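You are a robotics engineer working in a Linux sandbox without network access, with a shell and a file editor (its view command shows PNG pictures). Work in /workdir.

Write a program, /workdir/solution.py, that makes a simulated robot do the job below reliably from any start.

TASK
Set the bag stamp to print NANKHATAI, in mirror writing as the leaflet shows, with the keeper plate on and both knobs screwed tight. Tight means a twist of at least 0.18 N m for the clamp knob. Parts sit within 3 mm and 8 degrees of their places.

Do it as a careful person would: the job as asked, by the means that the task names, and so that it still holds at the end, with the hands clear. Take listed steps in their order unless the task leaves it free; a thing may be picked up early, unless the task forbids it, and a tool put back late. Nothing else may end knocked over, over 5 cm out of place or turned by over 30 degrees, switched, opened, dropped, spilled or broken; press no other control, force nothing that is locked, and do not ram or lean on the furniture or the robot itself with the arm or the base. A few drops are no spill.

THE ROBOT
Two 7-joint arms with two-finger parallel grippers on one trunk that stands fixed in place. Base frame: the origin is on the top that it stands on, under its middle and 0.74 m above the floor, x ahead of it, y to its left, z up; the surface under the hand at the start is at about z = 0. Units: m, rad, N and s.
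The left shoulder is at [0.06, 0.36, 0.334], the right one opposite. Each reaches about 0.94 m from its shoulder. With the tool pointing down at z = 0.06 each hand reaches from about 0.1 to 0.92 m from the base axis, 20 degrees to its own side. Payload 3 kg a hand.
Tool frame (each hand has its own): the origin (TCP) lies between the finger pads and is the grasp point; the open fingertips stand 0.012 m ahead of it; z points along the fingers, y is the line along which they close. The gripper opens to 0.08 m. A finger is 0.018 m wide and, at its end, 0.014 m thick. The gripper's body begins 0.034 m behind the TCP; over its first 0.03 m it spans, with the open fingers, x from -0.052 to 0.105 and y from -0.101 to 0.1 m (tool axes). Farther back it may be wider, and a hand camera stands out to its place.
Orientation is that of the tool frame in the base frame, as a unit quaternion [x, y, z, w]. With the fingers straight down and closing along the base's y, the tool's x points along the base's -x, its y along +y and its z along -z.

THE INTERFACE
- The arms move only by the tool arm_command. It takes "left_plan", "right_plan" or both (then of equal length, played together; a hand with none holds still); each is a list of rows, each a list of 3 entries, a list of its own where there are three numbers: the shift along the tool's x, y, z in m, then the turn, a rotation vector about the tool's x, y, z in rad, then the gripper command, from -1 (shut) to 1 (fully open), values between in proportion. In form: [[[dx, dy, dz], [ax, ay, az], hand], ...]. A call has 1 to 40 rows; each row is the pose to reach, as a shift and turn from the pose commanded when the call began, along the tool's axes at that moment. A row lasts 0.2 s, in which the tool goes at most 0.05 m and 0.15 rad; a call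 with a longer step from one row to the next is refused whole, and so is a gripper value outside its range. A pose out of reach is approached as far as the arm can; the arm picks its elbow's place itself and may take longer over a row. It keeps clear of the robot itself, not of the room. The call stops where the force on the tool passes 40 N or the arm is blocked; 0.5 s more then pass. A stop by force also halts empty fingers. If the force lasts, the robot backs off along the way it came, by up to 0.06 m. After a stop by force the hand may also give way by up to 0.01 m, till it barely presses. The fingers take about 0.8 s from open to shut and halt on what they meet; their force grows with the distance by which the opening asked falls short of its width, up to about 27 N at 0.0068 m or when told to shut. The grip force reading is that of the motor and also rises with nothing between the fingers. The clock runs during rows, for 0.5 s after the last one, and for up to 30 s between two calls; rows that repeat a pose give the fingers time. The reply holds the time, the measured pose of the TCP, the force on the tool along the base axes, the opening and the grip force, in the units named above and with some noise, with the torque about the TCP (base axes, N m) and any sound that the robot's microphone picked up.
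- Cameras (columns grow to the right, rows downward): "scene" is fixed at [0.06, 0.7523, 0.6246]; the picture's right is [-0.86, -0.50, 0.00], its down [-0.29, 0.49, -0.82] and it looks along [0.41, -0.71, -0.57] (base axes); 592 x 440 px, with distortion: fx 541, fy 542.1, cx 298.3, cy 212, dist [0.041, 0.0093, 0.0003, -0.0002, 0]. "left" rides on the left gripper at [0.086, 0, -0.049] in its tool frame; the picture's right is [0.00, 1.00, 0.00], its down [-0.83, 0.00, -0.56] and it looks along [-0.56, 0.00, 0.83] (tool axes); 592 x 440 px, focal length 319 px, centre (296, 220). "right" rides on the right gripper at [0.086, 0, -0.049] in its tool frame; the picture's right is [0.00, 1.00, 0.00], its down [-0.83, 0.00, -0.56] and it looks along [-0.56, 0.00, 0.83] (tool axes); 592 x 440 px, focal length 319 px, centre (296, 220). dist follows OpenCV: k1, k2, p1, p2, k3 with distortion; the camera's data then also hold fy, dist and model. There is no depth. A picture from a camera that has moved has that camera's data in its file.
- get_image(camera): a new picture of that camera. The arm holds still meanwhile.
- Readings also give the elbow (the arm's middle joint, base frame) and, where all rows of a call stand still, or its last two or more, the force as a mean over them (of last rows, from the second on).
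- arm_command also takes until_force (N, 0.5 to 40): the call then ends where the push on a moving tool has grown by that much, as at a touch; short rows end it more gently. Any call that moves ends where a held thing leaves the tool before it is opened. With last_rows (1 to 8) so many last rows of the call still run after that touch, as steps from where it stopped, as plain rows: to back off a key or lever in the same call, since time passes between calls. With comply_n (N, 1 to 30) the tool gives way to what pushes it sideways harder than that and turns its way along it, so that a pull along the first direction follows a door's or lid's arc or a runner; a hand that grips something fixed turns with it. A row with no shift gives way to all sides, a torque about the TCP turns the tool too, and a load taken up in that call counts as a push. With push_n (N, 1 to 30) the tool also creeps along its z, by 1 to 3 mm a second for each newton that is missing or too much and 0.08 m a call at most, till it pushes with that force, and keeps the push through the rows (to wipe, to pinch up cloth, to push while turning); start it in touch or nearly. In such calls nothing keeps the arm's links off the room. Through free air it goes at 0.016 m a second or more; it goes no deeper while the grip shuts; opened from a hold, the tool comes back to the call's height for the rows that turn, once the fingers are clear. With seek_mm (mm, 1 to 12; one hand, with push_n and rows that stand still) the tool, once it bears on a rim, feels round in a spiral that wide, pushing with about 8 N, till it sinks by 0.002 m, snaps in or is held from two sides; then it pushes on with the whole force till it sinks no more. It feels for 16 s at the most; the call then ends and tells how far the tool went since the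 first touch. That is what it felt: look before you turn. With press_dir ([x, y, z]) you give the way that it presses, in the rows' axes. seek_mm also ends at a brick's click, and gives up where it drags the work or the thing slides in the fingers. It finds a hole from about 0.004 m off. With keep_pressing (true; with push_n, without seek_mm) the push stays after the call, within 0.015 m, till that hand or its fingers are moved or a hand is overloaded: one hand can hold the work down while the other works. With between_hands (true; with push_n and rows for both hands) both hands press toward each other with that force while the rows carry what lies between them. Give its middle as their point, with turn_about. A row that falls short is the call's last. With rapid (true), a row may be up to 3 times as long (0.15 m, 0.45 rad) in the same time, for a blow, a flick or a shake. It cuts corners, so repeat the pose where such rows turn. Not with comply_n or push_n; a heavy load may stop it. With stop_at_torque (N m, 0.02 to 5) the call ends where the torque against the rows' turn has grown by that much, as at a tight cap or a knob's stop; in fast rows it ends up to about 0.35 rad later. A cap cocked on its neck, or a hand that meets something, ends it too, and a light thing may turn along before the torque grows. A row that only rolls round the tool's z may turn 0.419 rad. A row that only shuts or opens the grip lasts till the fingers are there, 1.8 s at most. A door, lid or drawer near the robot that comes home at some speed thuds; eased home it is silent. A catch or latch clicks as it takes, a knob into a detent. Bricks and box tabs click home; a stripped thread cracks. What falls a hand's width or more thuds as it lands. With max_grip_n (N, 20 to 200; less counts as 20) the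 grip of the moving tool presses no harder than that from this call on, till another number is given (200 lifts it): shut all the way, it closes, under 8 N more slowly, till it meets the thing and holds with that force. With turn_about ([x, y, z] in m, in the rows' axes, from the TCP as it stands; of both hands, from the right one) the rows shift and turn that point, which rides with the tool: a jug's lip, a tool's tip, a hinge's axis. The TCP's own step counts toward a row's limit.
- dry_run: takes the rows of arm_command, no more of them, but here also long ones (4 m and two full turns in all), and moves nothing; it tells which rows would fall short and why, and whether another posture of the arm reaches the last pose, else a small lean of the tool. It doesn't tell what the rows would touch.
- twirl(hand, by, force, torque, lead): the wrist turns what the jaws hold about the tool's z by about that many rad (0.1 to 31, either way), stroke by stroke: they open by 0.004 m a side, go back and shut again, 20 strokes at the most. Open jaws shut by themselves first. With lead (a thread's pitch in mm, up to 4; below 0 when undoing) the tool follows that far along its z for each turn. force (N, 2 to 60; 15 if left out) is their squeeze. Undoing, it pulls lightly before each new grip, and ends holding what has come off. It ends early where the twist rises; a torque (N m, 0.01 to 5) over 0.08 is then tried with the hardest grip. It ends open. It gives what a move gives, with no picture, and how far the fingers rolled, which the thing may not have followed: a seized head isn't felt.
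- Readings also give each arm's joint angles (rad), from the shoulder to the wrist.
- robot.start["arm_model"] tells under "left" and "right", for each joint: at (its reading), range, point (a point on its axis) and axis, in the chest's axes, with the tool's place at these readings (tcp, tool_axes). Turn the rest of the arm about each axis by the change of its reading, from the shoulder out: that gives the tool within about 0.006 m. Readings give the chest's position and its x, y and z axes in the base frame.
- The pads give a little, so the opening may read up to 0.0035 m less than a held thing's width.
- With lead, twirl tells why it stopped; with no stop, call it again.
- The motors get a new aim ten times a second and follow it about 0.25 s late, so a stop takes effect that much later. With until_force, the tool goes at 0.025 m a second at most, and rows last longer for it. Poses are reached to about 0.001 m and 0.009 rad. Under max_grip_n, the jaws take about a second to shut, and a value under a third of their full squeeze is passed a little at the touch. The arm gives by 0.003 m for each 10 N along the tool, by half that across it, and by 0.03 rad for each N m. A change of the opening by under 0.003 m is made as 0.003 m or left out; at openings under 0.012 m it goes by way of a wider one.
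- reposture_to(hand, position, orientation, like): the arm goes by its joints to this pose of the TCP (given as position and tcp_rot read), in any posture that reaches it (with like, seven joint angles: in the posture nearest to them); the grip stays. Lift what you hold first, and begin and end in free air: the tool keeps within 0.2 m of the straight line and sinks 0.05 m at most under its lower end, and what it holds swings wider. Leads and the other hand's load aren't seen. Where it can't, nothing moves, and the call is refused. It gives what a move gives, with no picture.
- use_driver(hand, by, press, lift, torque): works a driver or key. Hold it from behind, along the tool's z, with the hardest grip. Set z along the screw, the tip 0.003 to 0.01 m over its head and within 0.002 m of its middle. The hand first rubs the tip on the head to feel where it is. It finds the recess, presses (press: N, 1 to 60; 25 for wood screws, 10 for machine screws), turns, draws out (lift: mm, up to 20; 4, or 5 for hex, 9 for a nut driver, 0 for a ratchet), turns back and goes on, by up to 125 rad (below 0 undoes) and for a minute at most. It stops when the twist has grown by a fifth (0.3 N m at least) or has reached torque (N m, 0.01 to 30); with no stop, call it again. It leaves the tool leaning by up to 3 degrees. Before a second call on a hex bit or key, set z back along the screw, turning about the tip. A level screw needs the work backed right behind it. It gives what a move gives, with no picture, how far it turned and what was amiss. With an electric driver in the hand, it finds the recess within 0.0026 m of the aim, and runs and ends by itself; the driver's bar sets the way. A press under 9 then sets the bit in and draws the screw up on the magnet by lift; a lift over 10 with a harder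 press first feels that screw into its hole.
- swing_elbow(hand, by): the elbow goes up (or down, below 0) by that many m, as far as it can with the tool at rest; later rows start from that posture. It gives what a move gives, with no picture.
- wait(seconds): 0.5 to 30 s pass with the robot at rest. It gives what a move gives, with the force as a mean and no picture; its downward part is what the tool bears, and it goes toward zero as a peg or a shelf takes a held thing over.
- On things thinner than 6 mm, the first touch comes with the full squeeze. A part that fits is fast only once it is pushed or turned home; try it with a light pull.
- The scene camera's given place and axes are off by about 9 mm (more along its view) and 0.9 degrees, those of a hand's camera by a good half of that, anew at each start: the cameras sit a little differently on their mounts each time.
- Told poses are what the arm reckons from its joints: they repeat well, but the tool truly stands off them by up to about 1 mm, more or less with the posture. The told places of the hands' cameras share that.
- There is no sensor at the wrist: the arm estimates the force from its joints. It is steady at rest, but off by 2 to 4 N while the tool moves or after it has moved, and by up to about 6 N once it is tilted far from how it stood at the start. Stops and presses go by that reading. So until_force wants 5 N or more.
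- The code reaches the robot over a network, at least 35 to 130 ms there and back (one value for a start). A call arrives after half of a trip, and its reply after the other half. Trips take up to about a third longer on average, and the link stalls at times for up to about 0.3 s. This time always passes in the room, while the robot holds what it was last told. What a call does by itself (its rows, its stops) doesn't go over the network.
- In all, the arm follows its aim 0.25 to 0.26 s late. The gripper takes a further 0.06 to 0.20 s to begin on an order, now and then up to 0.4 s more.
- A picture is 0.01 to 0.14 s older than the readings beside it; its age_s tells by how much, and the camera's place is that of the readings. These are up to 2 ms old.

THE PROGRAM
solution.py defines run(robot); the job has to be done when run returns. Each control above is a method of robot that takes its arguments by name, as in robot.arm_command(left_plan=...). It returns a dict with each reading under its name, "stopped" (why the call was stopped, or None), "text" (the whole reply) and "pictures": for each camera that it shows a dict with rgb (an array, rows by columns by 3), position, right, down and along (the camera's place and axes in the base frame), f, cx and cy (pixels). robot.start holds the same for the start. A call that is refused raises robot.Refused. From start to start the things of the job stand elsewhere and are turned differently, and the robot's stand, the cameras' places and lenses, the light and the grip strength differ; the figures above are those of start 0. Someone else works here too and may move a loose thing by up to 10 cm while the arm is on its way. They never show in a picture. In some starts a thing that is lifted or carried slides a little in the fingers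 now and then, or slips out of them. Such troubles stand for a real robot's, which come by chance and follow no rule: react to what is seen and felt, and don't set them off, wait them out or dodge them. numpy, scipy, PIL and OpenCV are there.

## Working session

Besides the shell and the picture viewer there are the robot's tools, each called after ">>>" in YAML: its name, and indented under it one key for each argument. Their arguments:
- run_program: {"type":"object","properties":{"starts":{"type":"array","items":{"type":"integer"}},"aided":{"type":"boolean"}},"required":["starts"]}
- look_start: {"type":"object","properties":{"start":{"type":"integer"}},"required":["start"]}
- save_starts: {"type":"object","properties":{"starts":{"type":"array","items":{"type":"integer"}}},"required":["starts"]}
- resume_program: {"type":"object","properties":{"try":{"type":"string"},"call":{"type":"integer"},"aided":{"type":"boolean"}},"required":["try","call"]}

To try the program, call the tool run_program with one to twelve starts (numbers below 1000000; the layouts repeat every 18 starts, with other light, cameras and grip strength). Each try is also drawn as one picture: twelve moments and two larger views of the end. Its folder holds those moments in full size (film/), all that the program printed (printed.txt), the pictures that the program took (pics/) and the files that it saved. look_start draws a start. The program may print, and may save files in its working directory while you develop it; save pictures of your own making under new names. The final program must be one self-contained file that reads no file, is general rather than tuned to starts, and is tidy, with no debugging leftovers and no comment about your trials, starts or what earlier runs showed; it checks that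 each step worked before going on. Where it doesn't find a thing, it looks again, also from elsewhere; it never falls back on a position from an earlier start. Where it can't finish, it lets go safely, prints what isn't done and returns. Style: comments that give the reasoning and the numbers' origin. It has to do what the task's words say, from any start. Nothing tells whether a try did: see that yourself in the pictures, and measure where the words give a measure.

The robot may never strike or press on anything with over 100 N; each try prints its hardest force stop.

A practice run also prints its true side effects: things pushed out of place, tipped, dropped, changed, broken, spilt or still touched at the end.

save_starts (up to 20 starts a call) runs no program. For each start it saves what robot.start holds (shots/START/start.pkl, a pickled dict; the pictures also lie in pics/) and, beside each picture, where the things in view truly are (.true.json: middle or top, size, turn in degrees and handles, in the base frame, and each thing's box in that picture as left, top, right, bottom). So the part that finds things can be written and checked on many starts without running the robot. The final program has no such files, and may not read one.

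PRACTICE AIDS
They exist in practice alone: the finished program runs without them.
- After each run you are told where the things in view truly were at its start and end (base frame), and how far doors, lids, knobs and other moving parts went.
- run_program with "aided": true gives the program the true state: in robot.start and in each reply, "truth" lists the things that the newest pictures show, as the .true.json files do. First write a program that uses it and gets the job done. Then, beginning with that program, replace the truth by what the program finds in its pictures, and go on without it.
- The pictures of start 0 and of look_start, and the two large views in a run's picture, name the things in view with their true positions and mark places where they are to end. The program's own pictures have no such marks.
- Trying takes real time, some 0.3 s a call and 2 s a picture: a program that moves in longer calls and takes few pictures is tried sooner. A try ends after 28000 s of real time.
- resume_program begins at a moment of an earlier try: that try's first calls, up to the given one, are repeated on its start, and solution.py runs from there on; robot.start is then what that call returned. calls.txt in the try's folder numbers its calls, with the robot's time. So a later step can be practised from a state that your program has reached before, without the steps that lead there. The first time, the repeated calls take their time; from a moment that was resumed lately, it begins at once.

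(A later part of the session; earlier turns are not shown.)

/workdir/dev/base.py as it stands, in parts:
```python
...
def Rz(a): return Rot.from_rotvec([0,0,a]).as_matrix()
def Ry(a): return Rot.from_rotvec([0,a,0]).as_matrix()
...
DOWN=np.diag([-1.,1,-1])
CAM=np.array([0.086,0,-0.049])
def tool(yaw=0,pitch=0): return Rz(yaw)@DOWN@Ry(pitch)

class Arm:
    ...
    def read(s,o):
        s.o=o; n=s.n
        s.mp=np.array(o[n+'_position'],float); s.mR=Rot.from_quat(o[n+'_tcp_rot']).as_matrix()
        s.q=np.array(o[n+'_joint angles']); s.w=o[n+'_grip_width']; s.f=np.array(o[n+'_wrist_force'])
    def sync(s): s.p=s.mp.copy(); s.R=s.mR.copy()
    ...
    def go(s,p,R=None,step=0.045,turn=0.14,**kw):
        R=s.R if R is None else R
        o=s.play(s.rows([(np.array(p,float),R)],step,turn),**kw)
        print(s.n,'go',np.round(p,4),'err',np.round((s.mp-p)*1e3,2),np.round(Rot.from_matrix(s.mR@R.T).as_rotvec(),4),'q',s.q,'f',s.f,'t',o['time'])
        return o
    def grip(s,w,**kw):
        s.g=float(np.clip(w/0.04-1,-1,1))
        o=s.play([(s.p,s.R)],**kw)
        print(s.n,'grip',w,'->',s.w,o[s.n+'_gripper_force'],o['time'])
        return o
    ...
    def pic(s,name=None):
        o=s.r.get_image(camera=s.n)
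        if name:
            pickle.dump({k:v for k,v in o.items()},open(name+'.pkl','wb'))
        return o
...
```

```bash
cd /workdir; ls runs/002_start0 runs/002_start0/pics; head -c 5000 runs/002_start0/printed.txt; head -20 runs/002_start0/calls.txt | cut -c1-300
```

```text
runs/002_start0:
calls.txt
film
film.png
hold0.pkl
hold1.pkl
hold2.pkl
hold3.pkl
knob0.pkl
leaf.pkl
leaf0.pkl
leaf1.pkl
leaf2.pkl
leaf3.pkl
leaf4.pkl
leaf5.pkl
leaf6.pkl
leaf7.pkl
let0.pkl
let1.pkl
let2.pkl
let3.pkl
let4.pkl
let5.pkl
pics
plate0.pkl
plate1.pkl
printed.txt
solution.py

runs/002_start0/pics:
000_left.json
000_left.png
000_right.json
000_right.png
000_scene.json
000_scene.png
003_right.json
003_right.png
005_right.json
005_right.png
008_right.json
008_right.png
010_right.json
010_right.png
012_right.json
012_right.png
014_right.json
014_right.png
017_right.json
017_right.png
019_right.json
019_right.png
021_right.json
021_right.png
025_right.json
025_right.png
027_right.json
027_right.png
030_right.json
030_right.png
032_right.json
032_right.png
036_right.json
036_right.png
038_right.json
038_right.png
040_right.json
040_right.png
044_left.json
044_left.png
047_left.json
047_left.png
049_left.json
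049_left.png
051_left.json
051_left.png
053_left.json
053_left.png
056_left.json
056_left.png
<class 'list'> [{'name': 'stamp holder', 'centre': [0.305, -0.105, 0.017], 'size': [0.266, 0.052, 0.033], 'yaw': 152.0, 'tilt': 0, 'foot_top_z': [0.0, 0.033]}, {'name': 'letter n block', 'centre': [0.2, 0.206, 0.007], 'size': [0.014, 0.024, 0.031], 'yaw': 52.0, 'tilt': 90, 'foot_top_z': [0.0, 0.014]}, {'name': 'letter a block', 'centre': [0.486, 0.326, 0.011], 'size': [0.014, 0.024, 0.031], 'yaw': -71.0, 'tilt': 98, 'foot_top_z': [-0.003, 0.025]}, {'name': 'letter n block', 'centre': [0.267, 0.27, 0.024], 'size': [0.014, 0.024, 0.031], 'yaw': -124.0, 'tilt': 0, 'foot_top_z': [0.008, 0.039]}, {'name': 'letter
['Refused', 'start']
right go [ 0.4   -0.112  0.33 ] err [-0.9  0.2 -0.7] [ 0.    -0.004  0.   ] q [ 0.408 -0.393  0.211  2.48   0.089  1.044  0.559] f [-1.3  0.6 -1.9] t 1.6
right go [ 0.4212 -0.112   0.3006] err [-0.2   0.2   0.22] [-0.0008  0.0013  0.0039] q [ 0.3   -0.452  0.36   2.705 -0.159  0.546  0.771] f [-2.3 -0.2 -1.7] t 2.8
taken
dict_keys(['stopped', 'text', 'taken', 'truth', 'pictures'])
right go [0.6043 0.043  0.2595] err [-0.24 -0.5  -0.38] [ 0.0002 -0.0007 -0.002 ] q [ 0.272  0.4    0.435  1.812 -0.445  0.81   0.948] f [-1.8  0.4 -1.9] t 4.9
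right go [ 0.6043 -0.062   0.2595] err [-0.44 -0.9  -0.28] [ 0.0017 -0.0007  0.0022] q [ 0.11   0.22   0.421  2.068 -0.335  0.679  0.752] f [-1.   1.7 -2.4] t 6.2
right go [ 0.6043 -0.162   0.2595] err [ 0.06 -0.4   0.52] [ 0.004  -0.0007  0.0005] q [-0.016  0.089  0.375  2.236 -0.209  0.595  0.515] f [-1.5  0.8 -1.1] t 7.6
right go [ 0.6043 -0.267   0.2595] err [ 0.06 -0.5  -0.18] [ 0.0017 -0.0007  0.0022] q [-0.119  0.007  0.291  2.342 -0.08   0.548  0.236] f [-1.2  1.9 -1. ] t 8.9
right go [ 0.5518 -0.267   0.1545] err [-0.34  0.6   0.22] [-0.0022 -0.0007  0.0017] q [-0.089  0.117  0.248  2.552 -0.29   0.237  0.428] f [-1.7  1.6 -1.4] t 10.2
right go [ 0.5518 -0.162   0.1545] err [-0.04 -0.1  -0.08] [-0.004   0.0013 -0.0005] q [ 0.103  0.188  0.255  2.431 -0.438  0.321  0.749] f [-0.8  0.7 -1.9] t 11.6
right go [ 0.5518 -0.062   0.1545] err [ 0.06  0.1  -0.38] [-0.004   0.0013 -0.0005] q [ 0.271  0.297  0.267  2.257 -0.504  0.428  0.962] f [-0.8  0.1  0. ] t 12.9
right go [0.5518 0.043  0.1545] err [ 0.26  0.5  -0.38] [-0.004   0.0013 -0.0005] q [ 0.431  0.449  0.278  2.009 -0.529  0.567  1.103] f [-1.5 -1.5 -1.1] t 14.2
right go [ 0.35  -0.112  0.25 ] err [-0.1 -0.6  0.1] [ 0.006 -0.006  0.   ] q [ 0.372 -0.419  0.346  2.714  0.192  0.827  0.562] f [-1.2  1.  -1.3] t 16.4
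right go [ 0.3487 -0.105   0.1811] err [-0.56  0.2  -0.63] [0.0012 0.0041 0.0038] q [0.339 0.054 0.244 2.412 0.326 1.211 0.384] f [ 0.3 -0.9 -0.5] t 18.0
right go [ 0.3286 -0.1176  0.0817] err [ 0.3   0.29 -0.16] [-0.0015  0.0046  0.0001] q [0.394 0.105 0.29  2.728 0.543 0.497 0.672] f [ 0.   1.2 -1. ] t 19.7
right go [ 0.2926 -0.1283  0.1364] err [-0.17 -0.03  0.16] [0.0017 0.001  0.005 ] q [ 0.525 -0.239  0.307  2.948  0.176  0.426 -0.422] f [-1.   1.3 -0.7] t 23.0
right go [ 0.3176 -0.0814  0.0817] err [-0.11 -0.19 -0.26] [-0.0009 -0.0032 -0.0001] q [ 0.45   0.188  0.372  2.585 -0.23   0.688 -0.051] f [-2.   1.1 -0.9] t 24.6
right go [ 0.285  -0.105   0.2347] err [-0.17 -0.7  -0.17] [-0.002  -0.0029  0.0003] q [ 0.405 -0.393  0.354  2.693  0.372  1.08   0.499] f [-0.9  1.5 -0.6] t 26.9
right go [ 0.3937 -0.32    0.1811] err [ 0.04 -0.7   0.17] [ 0.0013 -0.0041 -0.0025] q [ 0.08  -0.024  0.009  2.496  0.056  1.262  0.059] f [-0.1  1.2 -2.3] t 28.9
right go [ 0.345  -0.3459  0.1364] err [-0.2   0.3   0.36] [-0.0015 -0.0013 -0.0018] q [ 0.754 -0.52  -0.963  3.03  -0.826  0.59  -0.787] f [-1.   1.3 -0.7] t 32.2
right go [ 0.315  -0.248   0.0725] err [ 20.85 -67.8   44.16] [0.0021 0.0042 0.9586] q [ 0.984 -0.475 -1.134  3.028 -0.949  0.534 -0.183] f [-1.1  0.9  0.4] t 33.7
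right go [ 0.35 -0.3   0.25] err [ 48.2 -17.4  44.3] [0.0042 0.0021 0.9604] q [ 0.969 -0.86  -0.801  2.714 -0.623  1.189 -0.319] f [-0.2 -0.2 -2.2] t 35.5
left go [0.3737 0.21   0.2511] err [-0.38 -0.2  -0.03] [ 0.     -0.0003  0.    ] q [ 0.206 -0.145  0.134  2.426  0.206  1.435  0.244] f [ 2.1 -2.1  0.4] t 37.5
left go [0.2767 0.29   0.0917] err [ 0.35  0.2  -0.26] [-0.004  -0.0009  0.0006] q [-0.888 -0.932  1.545  2.957  1.216  1.197 -0.567] f [ 2.6 -1.2  0. ] t 41.4
left go [0.213  0.206  0.0685] err [42.25 53.7  15.06] [0.004  0.1983 0.    ] q [-0.613 -1.269  1.649  3.03   1.517  1.435 -0.475] f [ 2.5 -0.2 -0.6] t 42.8
left go [0.335  0.355  0.0685] err [-58.75 -68.9   10.46] [ 0.      0.2003 -0.002 ] q [-0.801 -1.21   1.665  2.991  1.485  1.363 -0.607] f [2.1 0.2 1. ] t 43.7
left go [0.3267 0.3429 0.0685] err [-58.99 -68.53  12.26] [0.0002 0.1988 0.0006] q [-0.728 -1.161  1.642  3.009  1.471  1.323 -1.745] f [ 3.6 -0.7  0.5] t 46.2
left go [0.2447 0.0879 0.0885] err [-52.89 -69.23  28.36] [0.0029 0.1995 0.0039] q [-0.314 -0.998  1.588  2.66   1.342  1.257 -0.969] f [ 1.4 -0.8  0.3] t 48.6
1 1.6 s arm_command
2 2.8 s arm_command
3 2.9 s get_image
4 4.9 s arm_command
5 5.0 s get_image
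6 6.2 s arm_command
7 6.3 s get_image
8 7.6 s arm_command
9 7.7 s get_image
10 8.9 s arm_command
11 9.0 s get_image
12 10.2 s arm_command
13 10.3 s get_image
14 11.6 s arm_command
15 11.7 s get_image
16 12.9 s arm_command
17 13.0 s get_image
18 14.2 s arm_command
19 14.3 s get_image
20 16.4 s arm_command
```

```bash
cd /workdir; cat > dev/mont.py <<'EOF'
import sys,pickle,cv2,numpy as np
def load(p):
    if p.endswith('.pkl'):
        d=pickle.load(open(p,'rb')); d=d['pictures'] if 'pictures' in d else {'a':d}
        return list(d.values())[0]['rgb'][:,:,::-1].copy()
    return cv2.imread(p)
def mont(ims,cols):
    h=max(i.shape[0] for i in ims); w=max(i.shape[1] for i in ims)
    ims=[cv2.copyMakeBorder(i,0,h-i.shape[0],0,w-i.shape[1],0) for i in ims]
    while len(ims)%cols: ims.append(np.zeros_like(ims[0]))
    return np.vstack([np.hstack(ims[i:i+cols]) for i in range(0,len(ims),cols)])
if __name__=='__main__':
    out,cols,sc,rot=sys.argv[1],int(sys.argv[2]),float(sys.argv[3]),int(sys.argv[4])
    ims=[load(p) for p in sys.argv[5:]]
    if rot: ims=[i[::-1,::-1] for i in ims]
    ims=[cv2.resize(i,None,fx=sc,fy=sc,interpolation=cv2.INTER_CUBIC if sc>1 else cv2.INTER_AREA) for i in ims]
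    cv2.imwrite(out,mont(ims,cols))
EOF
R=runs/002_start0; python3 dev/mont.py v/a.png 3 1 1 $R/leaf.pkl $R/leaf[0-7].pkl;  python3 dev/mont.py v/b.png 3 1 1 $R/hold[0-3].pkl $R/plate[01].pkl $R/knob0.pkl $R/let[01].pkl
```

```text
(no output)
```

View /workdir/v/a.png

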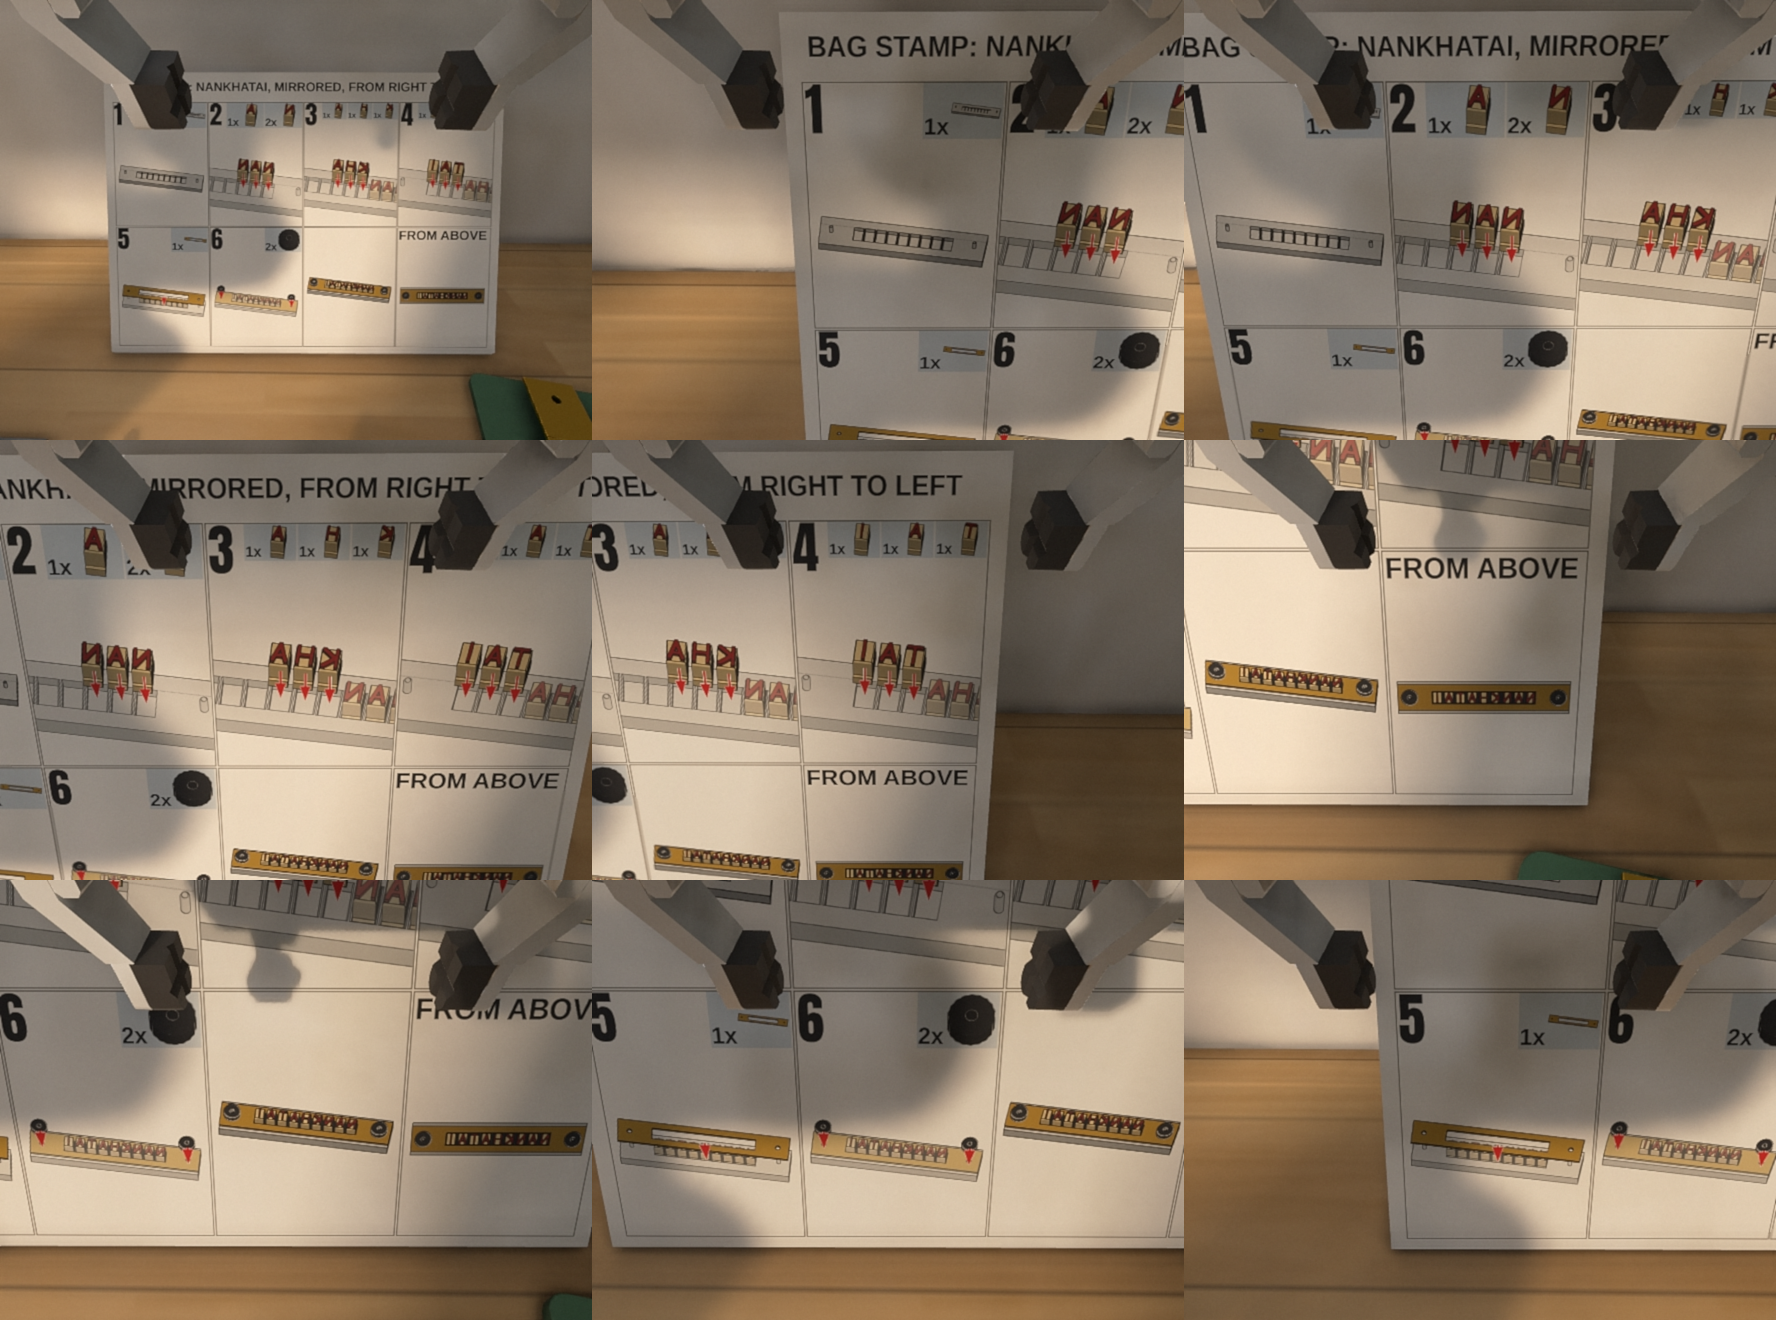

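View /workdir/v/b.png

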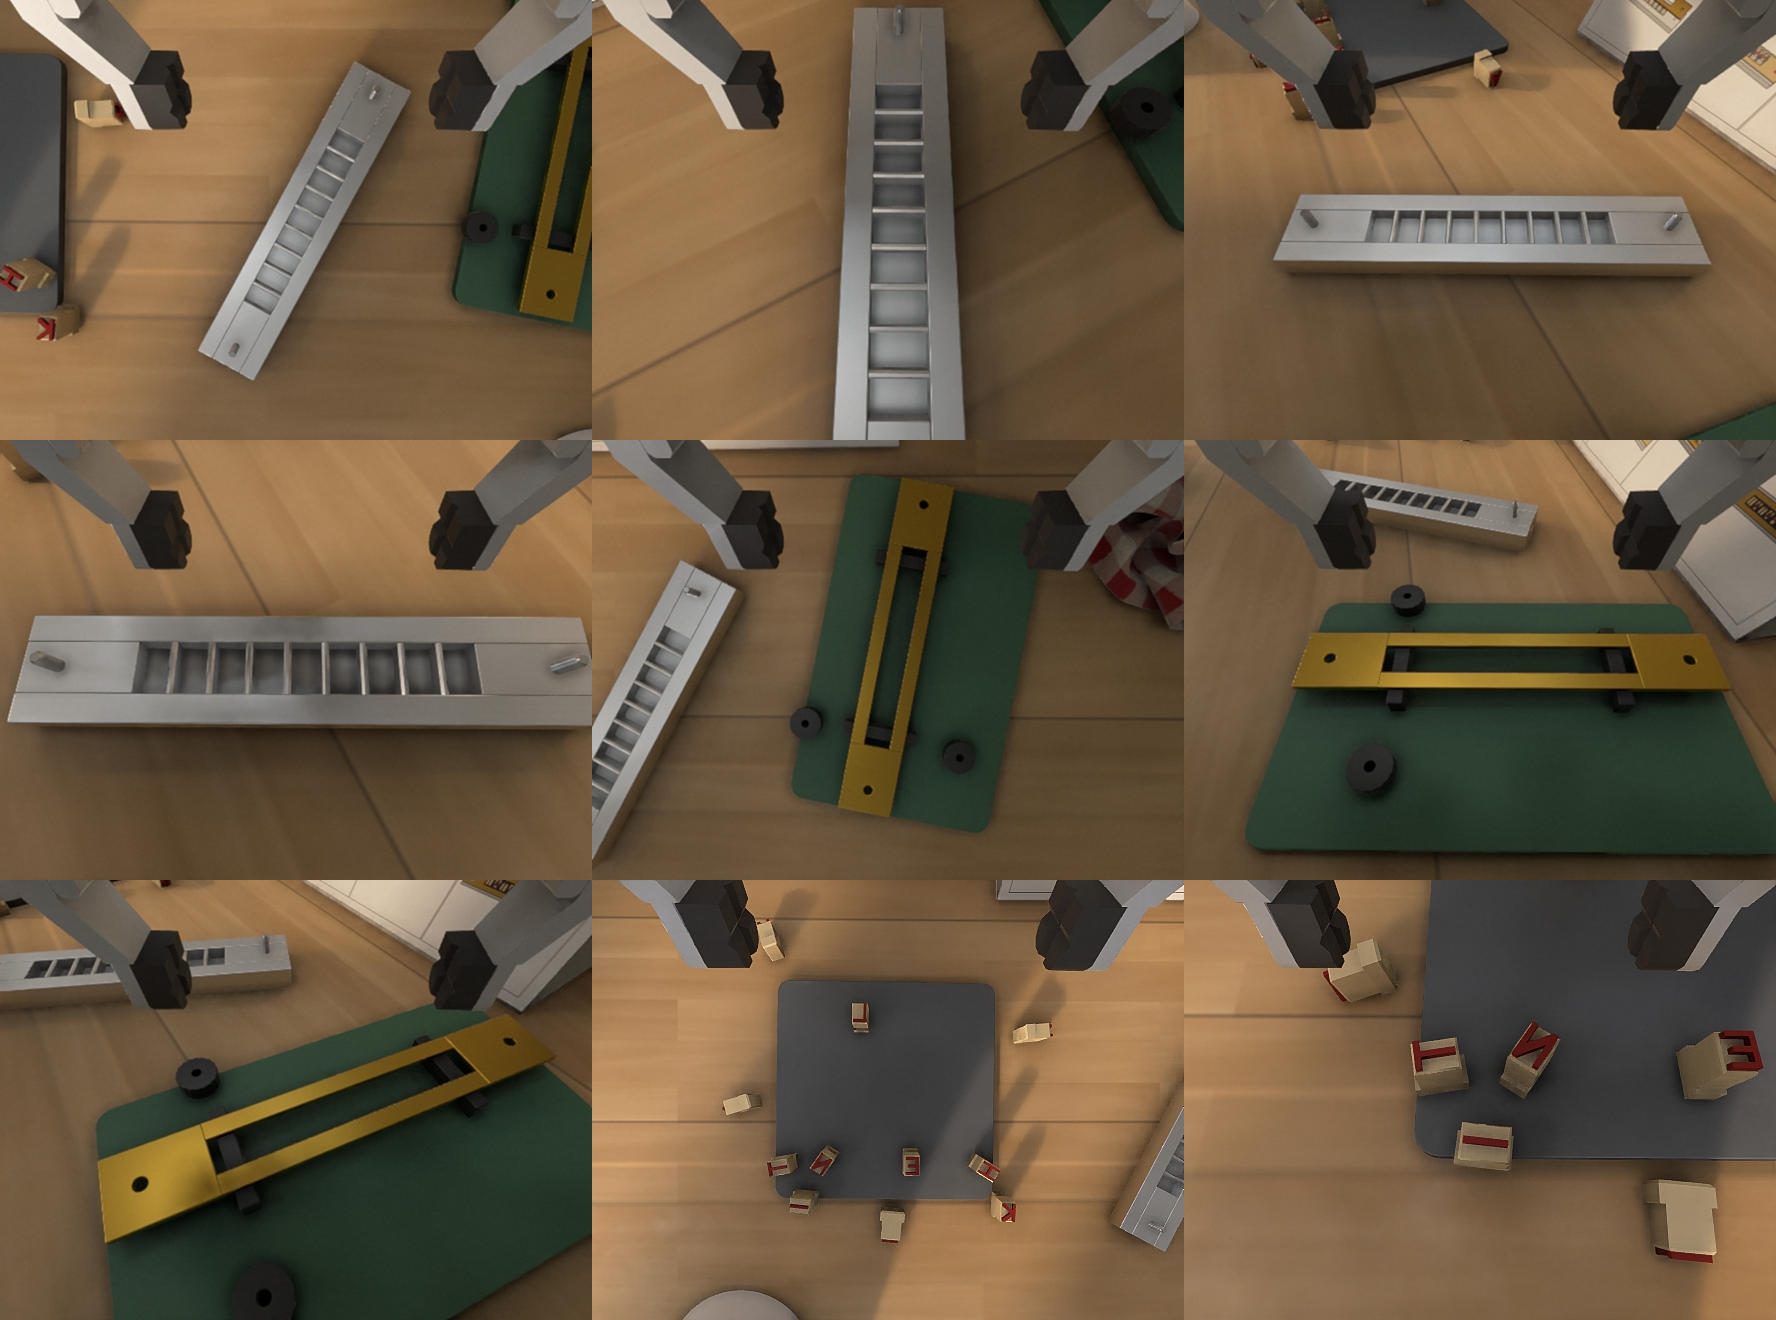

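```bash
cd /workdir; python3 - <<'EOF'
import sys; sys.path.insert(0,'dev')
from mont import *
R='runs/002_start0/'
def c(n,x0,y0,x1,y1,s): 
    im=load(R+n+'.pkl')[::-1,::-1][y0:y1,x0:x1]
    im=np.clip(im.astype(float)*1.3,0,255).astype(np.uint8)
    return cv2.resize(im,None,fx=s,fy=s,interpolation=cv2.INTER_CUBIC)
ims=[c('leaf4',200,220,400,300,4),c('leaf4',10,200,210,290,4),c('leaf1',20,190,220,290,4),c('leaf1',200,190,400,290,4),c('leaf2',200,190,400,290,4),c('leaf3',200,190,400,290,4)]
cv2.imwrite('v/a.png',mont(ims,2))
EOF
```

```text
(no output)
```

View /workdir/v/a.png

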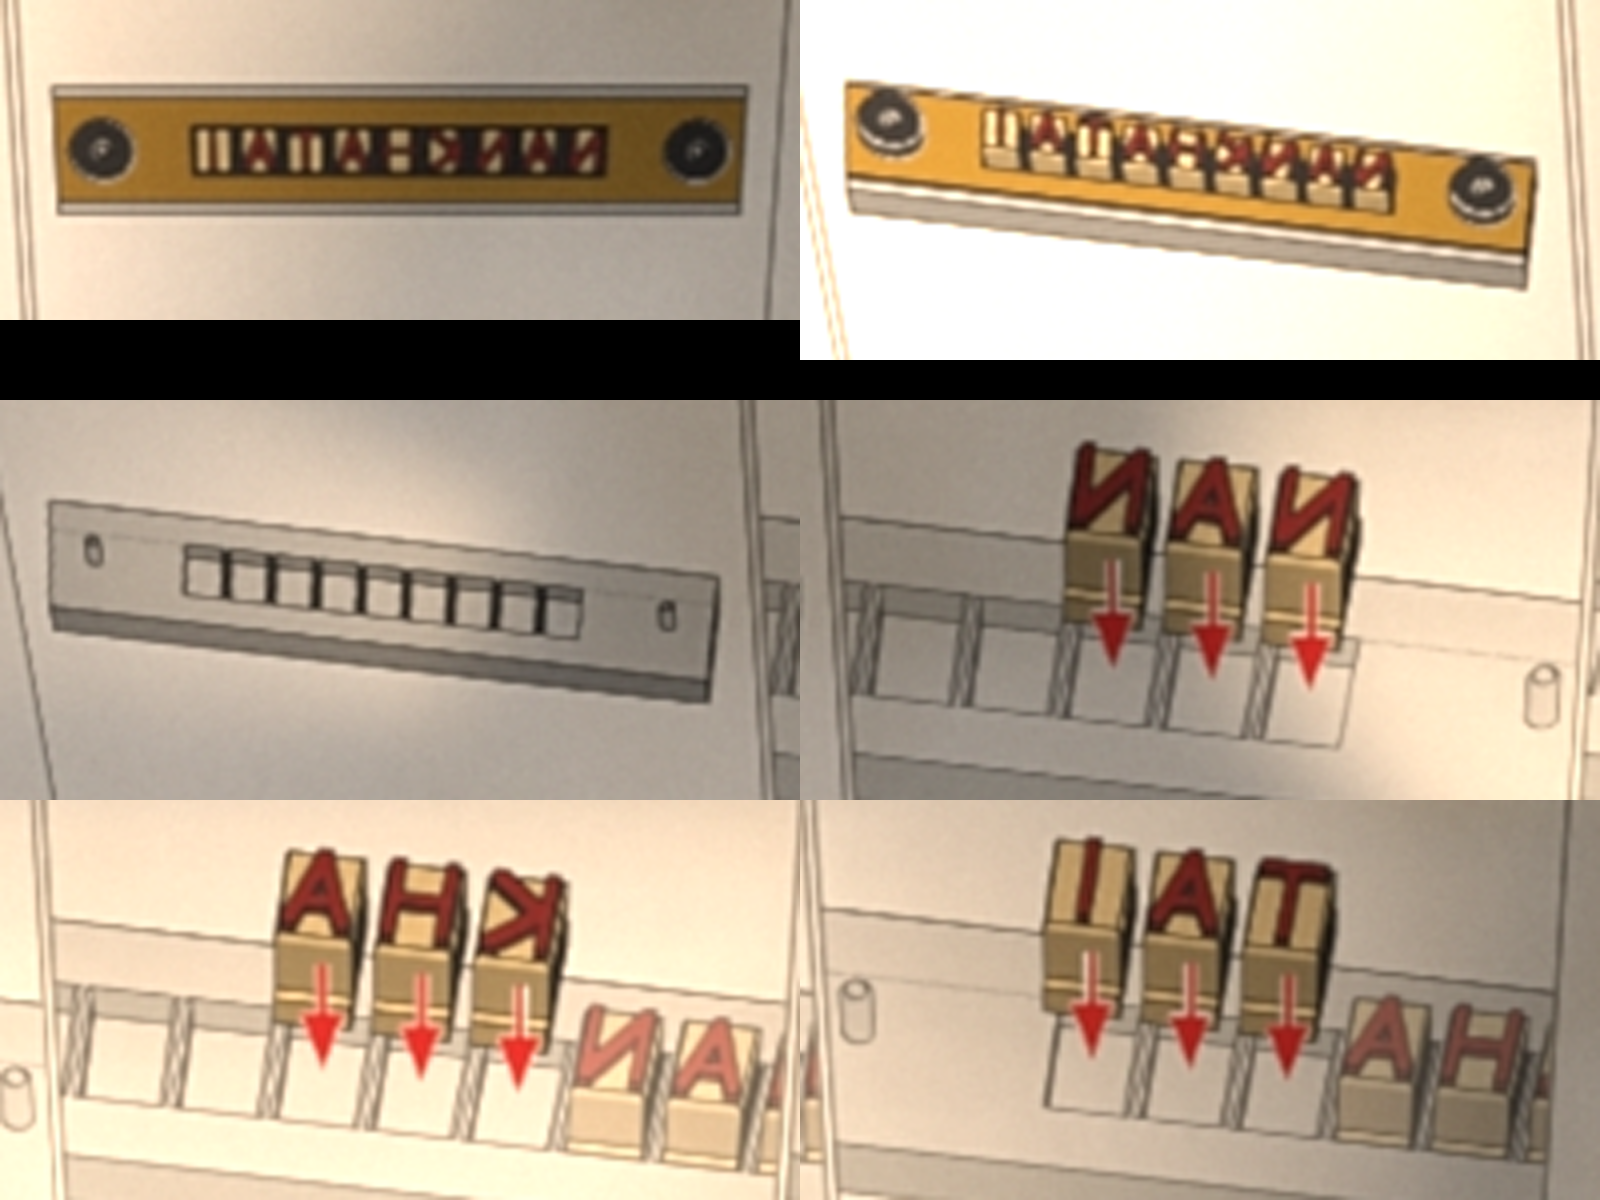

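View /workdir/runs/002_start0/film.png

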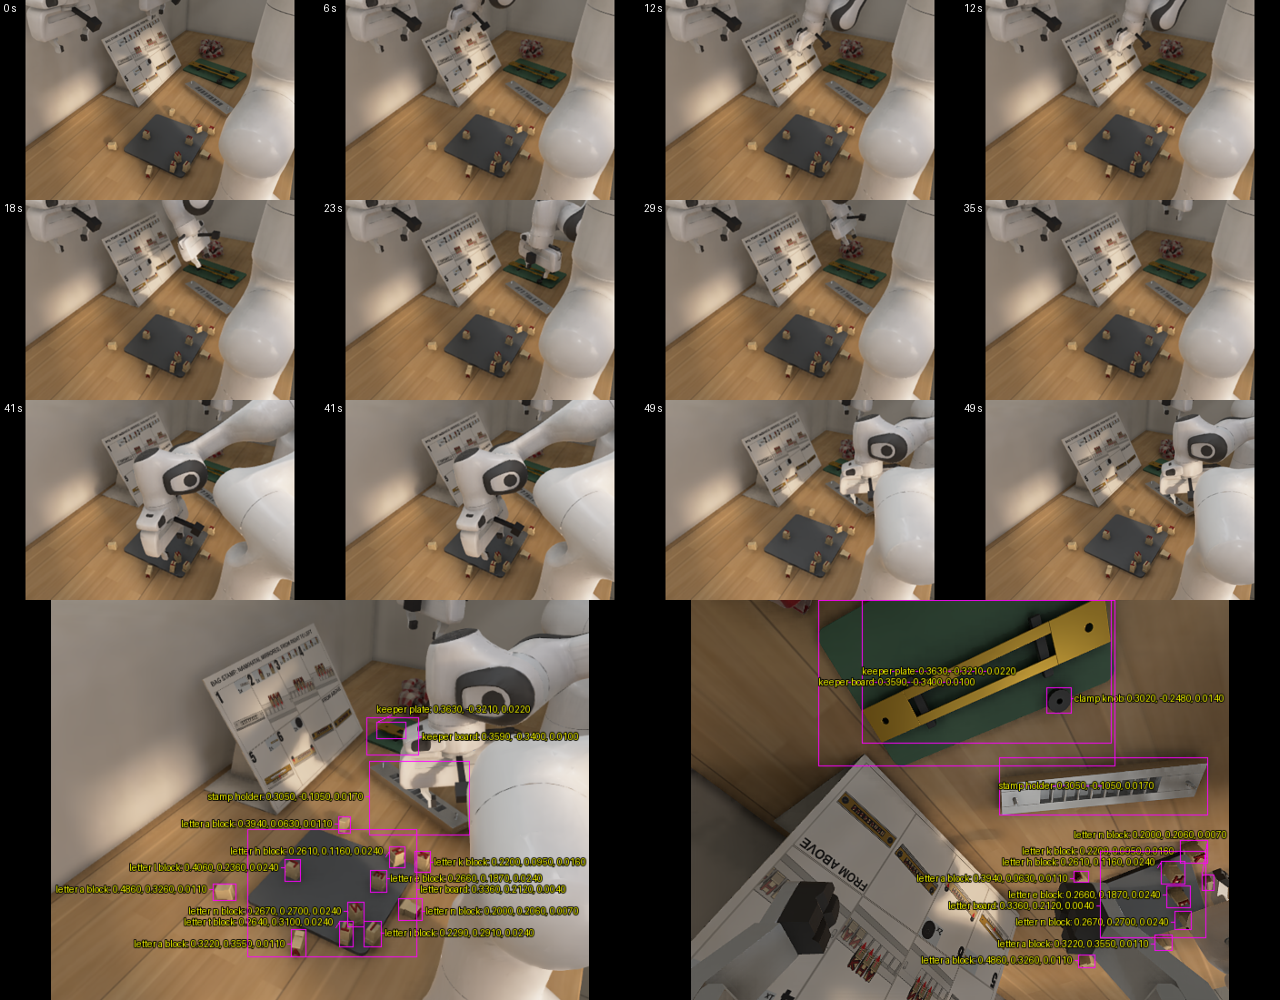

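```bash
cd /workdir && cat > dev/e2.py <<'EOF'
import time
def quat(R): return Rot.from_matrix(R).as_quat().tolist()
def run(robot):
    t0=time.time()
    L=Arm(robot,'left'); R=Arm(robot,'right')
    o=robot.dry_run(right_plan=[[[0.1,0,0.05],[0,0,0],1],[[0.45,-0.2,0.25],[0,0,0],1]]); print(o)
    o=robot.dry_run(right_plan=[[[0.1,0,0.05],[0,0,0],1]]); print(o)
    o=robot.dry_run(right_plan=[[[0.1,0,0.05],[0,0,3],1],[[0.1,0,0.05],[0,0,0],1]]); print(o)
    print('real',time.time()-t0)
    o=robot.reposture_to(hand='right',position=[0.38,-0.03,0.2],orientation=quat(tool(0))); print(o['text']); R.read(o); R.sync()
    print('real',time.time()-t0)
    # left camera looks along -y at the right hand
    Rl=Rz(-np.pi/2)@DOWN@Ry(-0.97)
    al=Rl@np.array([-0.5619,0,0.8272])
    p=np.array([0.36,-0.03,0.25])-al*0.30-Rl@CAM
    try:
        o=robot.reposture_to(hand='left',position=p.tolist(),orientation=quat(Rl)); print(o['text']); L.read(o); L.sync()
    except robot.Refused as e: print('refused',e)
    print('real',time.time()-t0)
    o=L.pic('side0'); pickle.dump((R.mp,R.mR),open('side0_r.pk','wb'))
    print('real',time.time()-t0)
    R.go(R.p,tool(np.pi/2)); L.pic('side1'); pickle.dump((R.mp,R.mR),open('side1_r.pk','wb'))
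    R.go(R.p,tool(-np.pi/2)); L.pic('side2'); pickle.dump((R.mp,R.mR),open('side2_r.pk','wb'))
    R.go([0.38,0.05,0.24],tool(0)); L.pic('side3'); pickle.dump((R.mp,R.mR),open('side3_r.pk','wb'))
    R.go([0.38,0.08,0.24],tool(np.pi/4)); L.pic('side4'); pickle.dump((R.mp,R.mR),open('side4_r.pk','wb'))
    R.go([0.38,0.1,0.24],tool(np.pi/2)); R.grip(0.02); L.pic('side5'); pickle.dump((R.mp,R.mR),open('side5_r.pk','wb'))
    print('real',time.time()-t0)
    print(R.o['text'])
EOF
cat dev/base.py dev/e2.py > solution.py
```

```text
(no output)
```

>>> run_program:
  starts: [0]

```text
start 0: the program ran to its end; ended at 25 s after 17 calls; force stops 0; side effects: none; picture: runs/003_start0/film.png
truly, at the start (base frame, m): stamp holder middle [0.305, -0.105, 0.017], turned 152.0 degrees; letter n block middle [0.2, 0.206, 0.007], turned 52.0 degrees; letter a block middle [0.486, 0.326, 0.011], turned -71.0 degrees; letter n block middle [0.267, 0.27, 0.024], turned -124.0 degrees; letter k block middle [0.22, 0.095, 0.016], turned -93.0 degrees; letter h block middle [0.261, 0.116, 0.024], turned -32.0 degrees; letter a block middle [0.322, 0.355, 0.011], turned -164.0 degrees; letter t block middle [0.264, 0.31, 0.024], turned 10.0 degrees; letter a block middle [0.394, 0.063, 0.011], turned -174.0 degrees; letter i block middle [0.229, 0.291, 0.024], turned 174.0 degrees; keeper plate middle [0.363, -0.321, 0.022], turned -11.0 degrees; clamp knob middle [0.302, -0.248, 0.014], turned -153.0 degrees; clamp knob middle [0.275, -0.372, 0.014], turned -4.0 degrees; stamp leaflet middle [0.629, -0.112, 0.133], turned -89.0 degrees; letter l block middle [0.406, 0.236, 0.024], turned -91.0 degrees; keeper board middle [0.359, -0.34, 0.01],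 turned -101.0 degrees
truly, at the end (base frame, m): stamp holder middle [0.305, -0.105, 0.017], turned 152.0 degrees; letter n block middle [0.2, 0.206, 0.007], turned 52.0 degrees; letter a block middle [0.486, 0.326, 0.011], turned -71.0 degrees; letter n block middle [0.267, 0.27, 0.024], turned -124.0 degrees; letter k block middle [0.22, 0.095, 0.016], turned -93.0 degrees; letter h block middle [0.261, 0.116, 0.024], turned -32.0 degrees; letter a block middle [0.322, 0.355, 0.011], turned -164.0 degrees; letter t block middle [0.264, 0.31, 0.024], turned 10.0 degrees; letter a block middle [0.394, 0.063, 0.011], turned -174.0 degrees; letter i block middle [0.229, 0.291, 0.024], turned 174.0 degrees; keeper plate middle [0.363, -0.321, 0.022], turned -11.0 degrees; clamp knob middle [0.302, -0.248, 0.014], turned -153.0 degrees; clamp knob middle [0.275, -0.372, 0.014], turned -4.0 degrees; letter l block middle [0.406, 0.236, 0.024], turned -91.0 degrees; letter e block middle [0.266, 0.187, 0.024], turned -91.0 degrees; letter board middle [0.336, 0.212, 0.004], turned -91.0 degrees
t_position: [0.3602, 0.1813, 0.2939]
left_tcp_rot: [0.626, 0.626, -0.33, 0.327]
left_wrist_force: [3.2, -1.4, 0.2]
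left_ft_torque: [0.02, -0.01, -0.34]
left_grip_width: 0.0799
left_gripper_force: 0.0
left_joint angles: [-0.255, -0.654, 0.372, 2.883, 1.292, 1.306, -2.204]
left_elbow: [-0.0601, 0.2978, 0.6309]
right_position: [0.3799, -0.03, 0.2]
right_tcp_rot: [0.0, 1.0, 0.0, 0.0]
right_wrist_force: [-0.1, 1.0, -1.8]
right_ft_torque: [-0.1, -0.01, -0.14]
right_grip_width: 0.0799
right_gripper_force: 0.0
right_joint angles: [0.784, -0.052, 0.017, 2.513, 0.002, 0.679, 0.799]
right_elbow: [0.1061, -0.3121, 0.6539]
chest position: [0.0001, 0.0, 0.3339]
chest axes: [[1.0, 0.0, 0.0], [0.0, 1.0, 0.0], [0.0, 0.0, 1.0]]
real 3.3541433811187744
real 4.140709400177002
right go [ 0.3799 -0.03    0.2001] err [ 0.1  0.1 -0.4] [-0.0014  0.0042  0.0028] q [ 8.010e-01 -4.900e-02 -2.000e-03  2.512e+00  3.000e-03  6.840e-01
 -7.770e-01] f [-0.5  1.7 -0.3] t 8.9
right go [ 0.3799 -0.03    0.2001] err [ 0.2  0.3 -0.2] [-0.0014  0.0014 -0.0028] q [-0.733 -0.864  1.501  2.428  1.019  1.1    1.663] f [-1.   0.5 -0.4] t 16.1
right go [0.38 0.05 0.24] err [0.  0.5 0.1] [-0.002  0.004  0.004] q [-0.778 -0.552  1.613  2.234  0.672  1.002  0.429] f [-1.9  0.5 -1. ] t 19.2
right go [0.38 0.08 0.24] err [0.8 0.3 0.4] [0.0022 0.0052 0.005 ] q [-0.922 -0.405  1.805  2.169  0.503  0.939 -0.204] f [-1.   0.7 -1.9] t 21.2
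right go [0.38 0.1  0.24] err [-0.2  0.4  0.6] [0.     0.0057 0.0028] q [-1.08  -0.342  1.993  2.117  0.398  0.922 -0.89 ] f [-1.6  0.9 -0.6] t 23.1
right grip 0.02 -> 0.0204 0.1 24.5
real 15.859238386154175
time: 24.5
left_position: [0.3602, 0.1812, 0.2938]
left_tcp_rot: [0.625, 0.624, -0.331, 0.331]
left_wrist_force: [3.5, -1.6, 0.2]
left_mean force: [3.43, -1.66, 0.2]
left_ft_torque: [0.01, 0.01, -0.22]
left_grip_width: 0.0799
left_gripper_force: 0.0
left_joint angles: [-0.253, -0.653, 0.368, 2.885, 1.297, 1.306, -2.211]
left_elbow: [-0.059, 0.298, 0.632]
right_position: [0.3799, 0.1001, 0.2401]
right_tcp_rot: [0.708, -0.706, -0.002, 0.002]
right_wrist_force: [-0.6, 0.5, -1.0]
right_mean force: [-0.87, 0.34, -1.05]
right_ft_torque: [-0.09, -0.1, -0.17]
right_grip_width: 0.0204
right_gripper_force: 0.1
right_joint angles: [-1.08, -0.342, 1.993, 2.119, 0.4, 0.922, -0.888]
right_elbow: [0.0609, -0.203, 0.6201]
right joints allow a turn about the tool's z of: [3.316, -2.967]
chest position: [0.0001, 0.0, 0.3339]
chest axes: [[1.0, 0.0, 0.0], [0.0, 1.0, 0.0], [0.0, 0.0, 1.0]]
```

```bash
cd /workdir; R=$(ls -d runs/* | tail -1); echo $R; head -c 4000 $R/printed.txt; python3 dev/mont.py v/a.png 3 1 1 $R/side[0-5].pkl
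```

```text
runs/003_start0
{'stopped': None, 'text': 'right hand would fall short: row 2 (row 2: joint 4 at its end (1 is at the shoulder); short by 0.205 m and 0.0 rad; no clear posture reaches the last pose from here)', 'right hand would fall short': 'row 2 (row 2: joint 4 at its end (1 is at the shoulder); short by 0.205 m and 0.0 rad; no clear posture reaches the last pose from here)', 'pictures': {}}
{'stopped': None, 'text': 'every row is in reach', 'every row is in reach': '', 'pictures': {}}
{'stopped': None, 'text': 'right hand would fall short: row 1, 2 (row 1: joint 2, 7 at its end (1 is at the shoulder); short by 0.018 m and 0.471 rad; another posture of the arm reaches the last pose)', 'right hand would fall short': 'row 1, 2 (row 1: joint 2, 7 at its end (1 is at the shoulder); short by 0.018 m and 0.471 rad; another posture of the arm reaches the last pose)', 'pictures': {}}
real 0.8356549739837646
time: 1.9
left_position: [0.5938, 0.3066, 0.3484]
left_tcp_rot: [0.0, 1.0, 0.0, 0.0]
left_wrist_force: [0.0, 0.1, -0.2]
left_ft_torque: [-0.09, 0.08, -0.02]
left_grip_width: 0.0799
left_gripper_force: 0.1
left_joint angles: [0.084, -0.045, 0.016, 2.079, 0.0, 1.107, 0.099]
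left_elbow: [0.128, 0.3529, 0.6532]
right_position: [0.3799, -0.03, 0.2001]
right_tcp_rot: [0.001, 1.0, 0.0, 0.002]
right_wrist_force: [0.2, 1.0, -1.7]
right_ft_torque: [-0.09, 0.04, -0.15]
right_grip_width: 0.0799
right_gripper_force: 0.0
right_joint angles: [0.784, -0.052, 0.017, 2.515, -0.002, 0.677, 0.803]
right_elbow: [0.1051, -0.313, 0.6538]
chest position: [0.0001, 0.0, 0.3339]
chest axes: [[1.0, 0.0, 0.0], [0.0, 1.0, 0.0], [0.0, 0.0, 1.0]]
real 1.5344412326812744
time: 5.8
left_position: [0.3602, 0.1813, 0.2939]
left_tcp_rot: [0.626, 0.626, -0.33, 0.327]
left_wrist_force: [3.2, -1.4, 0.2]
left_ft_torque: [0.02, -0.01, -0.34]
left_grip_width: 0.0799
left_gripper_force: 0.0
left_joint angles: [-0.255, -0.654, 0.372, 2.883, 1.292, 1.306, -2.204]
left_elbow: [-0.0601, 0.2978, 0.6309]
right_position: [0.3799, -0.03, 0.2]
right_tcp_rot: [0.0, 1.0, 0.0, 0.0]
right_wrist_force: [-0.1, 1.0, -1.8]
right_ft_torque: [-0.1, -0.01, -0.14]
right_grip_width: 0.0799
right_gripper_force: 0.0
right_joint angles: [0.784, -0.052, 0.017, 2.513, 0.002, 0.679, 0.799]
right_elbow: [0.1061, -0.3121, 0.6539]
chest position: [0.0001, 0.0, 0.3339]
chest axes: [[1.0, 0.0, 0.0], [0.0, 1.0, 0.0], [0.0, 0.0, 1.0]]
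real 3.3541433811187744
real 4.140709400177002
right go [ 0.3799 -0.03    0.2001] err [ 0.1  0.1 -0.4] [-0.0014  0.0042  0.0028] q [ 8.010e-01 -4.900e-02 -2.000e-03  2.512e+00  3.000e-03  6.840e-01
 -7.770e-01] f [-0.5  1.7 -0.3] t 8.9
right go [ 0.3799 -0.03    0.2001] err [ 0.2  0.3 -0.2] [-0.0014  0.0014 -0.0028] q [-0.733 -0.864  1.501  2.428  1.019  1.1    1.663] f [-1.   0.5 -0.4] t 16.1
right go [0.38 0.05 0.24] err [0.  0.5 0.1] [-0.002  0.004  0.004] q [-0.778 -0.552  1.613  2.234  0.672  1.002  0.429] f [-1.9  0.5 -1. ] t 19.2
right go [0.38 0.08 0.24] err [0.8 0.3 0.4] [0.0022 0.0052 0.005 ] q [-0.922 -0.405  1.805  2.169  0.503  0.939 -0.204] f [-1.   0.7 -1.9] t 21.2
right go [0.38 0.1  0.24] err [-0.2  0.4  0.6] [0.     0.0057 0.0028] q [-1.08  -0.342  1.993  2.117  0.398  0.922 -0.89 ] f [-1.6  0.9 -0.6] t 23.1
right grip 0.02 -> 0.0204 0.1 24.5
real 15.859238386154175
time: 24.5
left_position: [0.3602, 0.1812, 0.2938]
left_tcp_rot: [0.625, 0.624, -0.331, 0.331]
left_wrist_force: [3.5, -1.6, 0.2]
left_mean force: [3.43, -1.66, 0.2]
left_ft_torque: [0.01, 0.01, -0.22]
left_grip_width: 0.0799
left_gripper_force: 0.0
left_joint angles: [-0.253, -0.653, 0.368, 2.885, 1.297, 1.306, -2.211]
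left_elbow: [-0.059, 0.298, 0.632]
right_position: [0.3799, 0.1001, 0.2401]
right_tcp_rot: [0.708, -0.706, -0.002, 0.002]
right_wrist_force: [-0.6, 0.5, -1.0]
right_mean force: [-0.87, 0.34, -1.05]
right_ft_torque: [-0.09, -0.1, -0.17]
right_grip_width: 0.0204
right_gripper_force: 0.1
right_joint angles: [-1.08, -0.342, 1.993, 2.119, 0.4, 0.922, -0.888]
right_elbow: [0.0609, -0.203, 0.6201]
right
```

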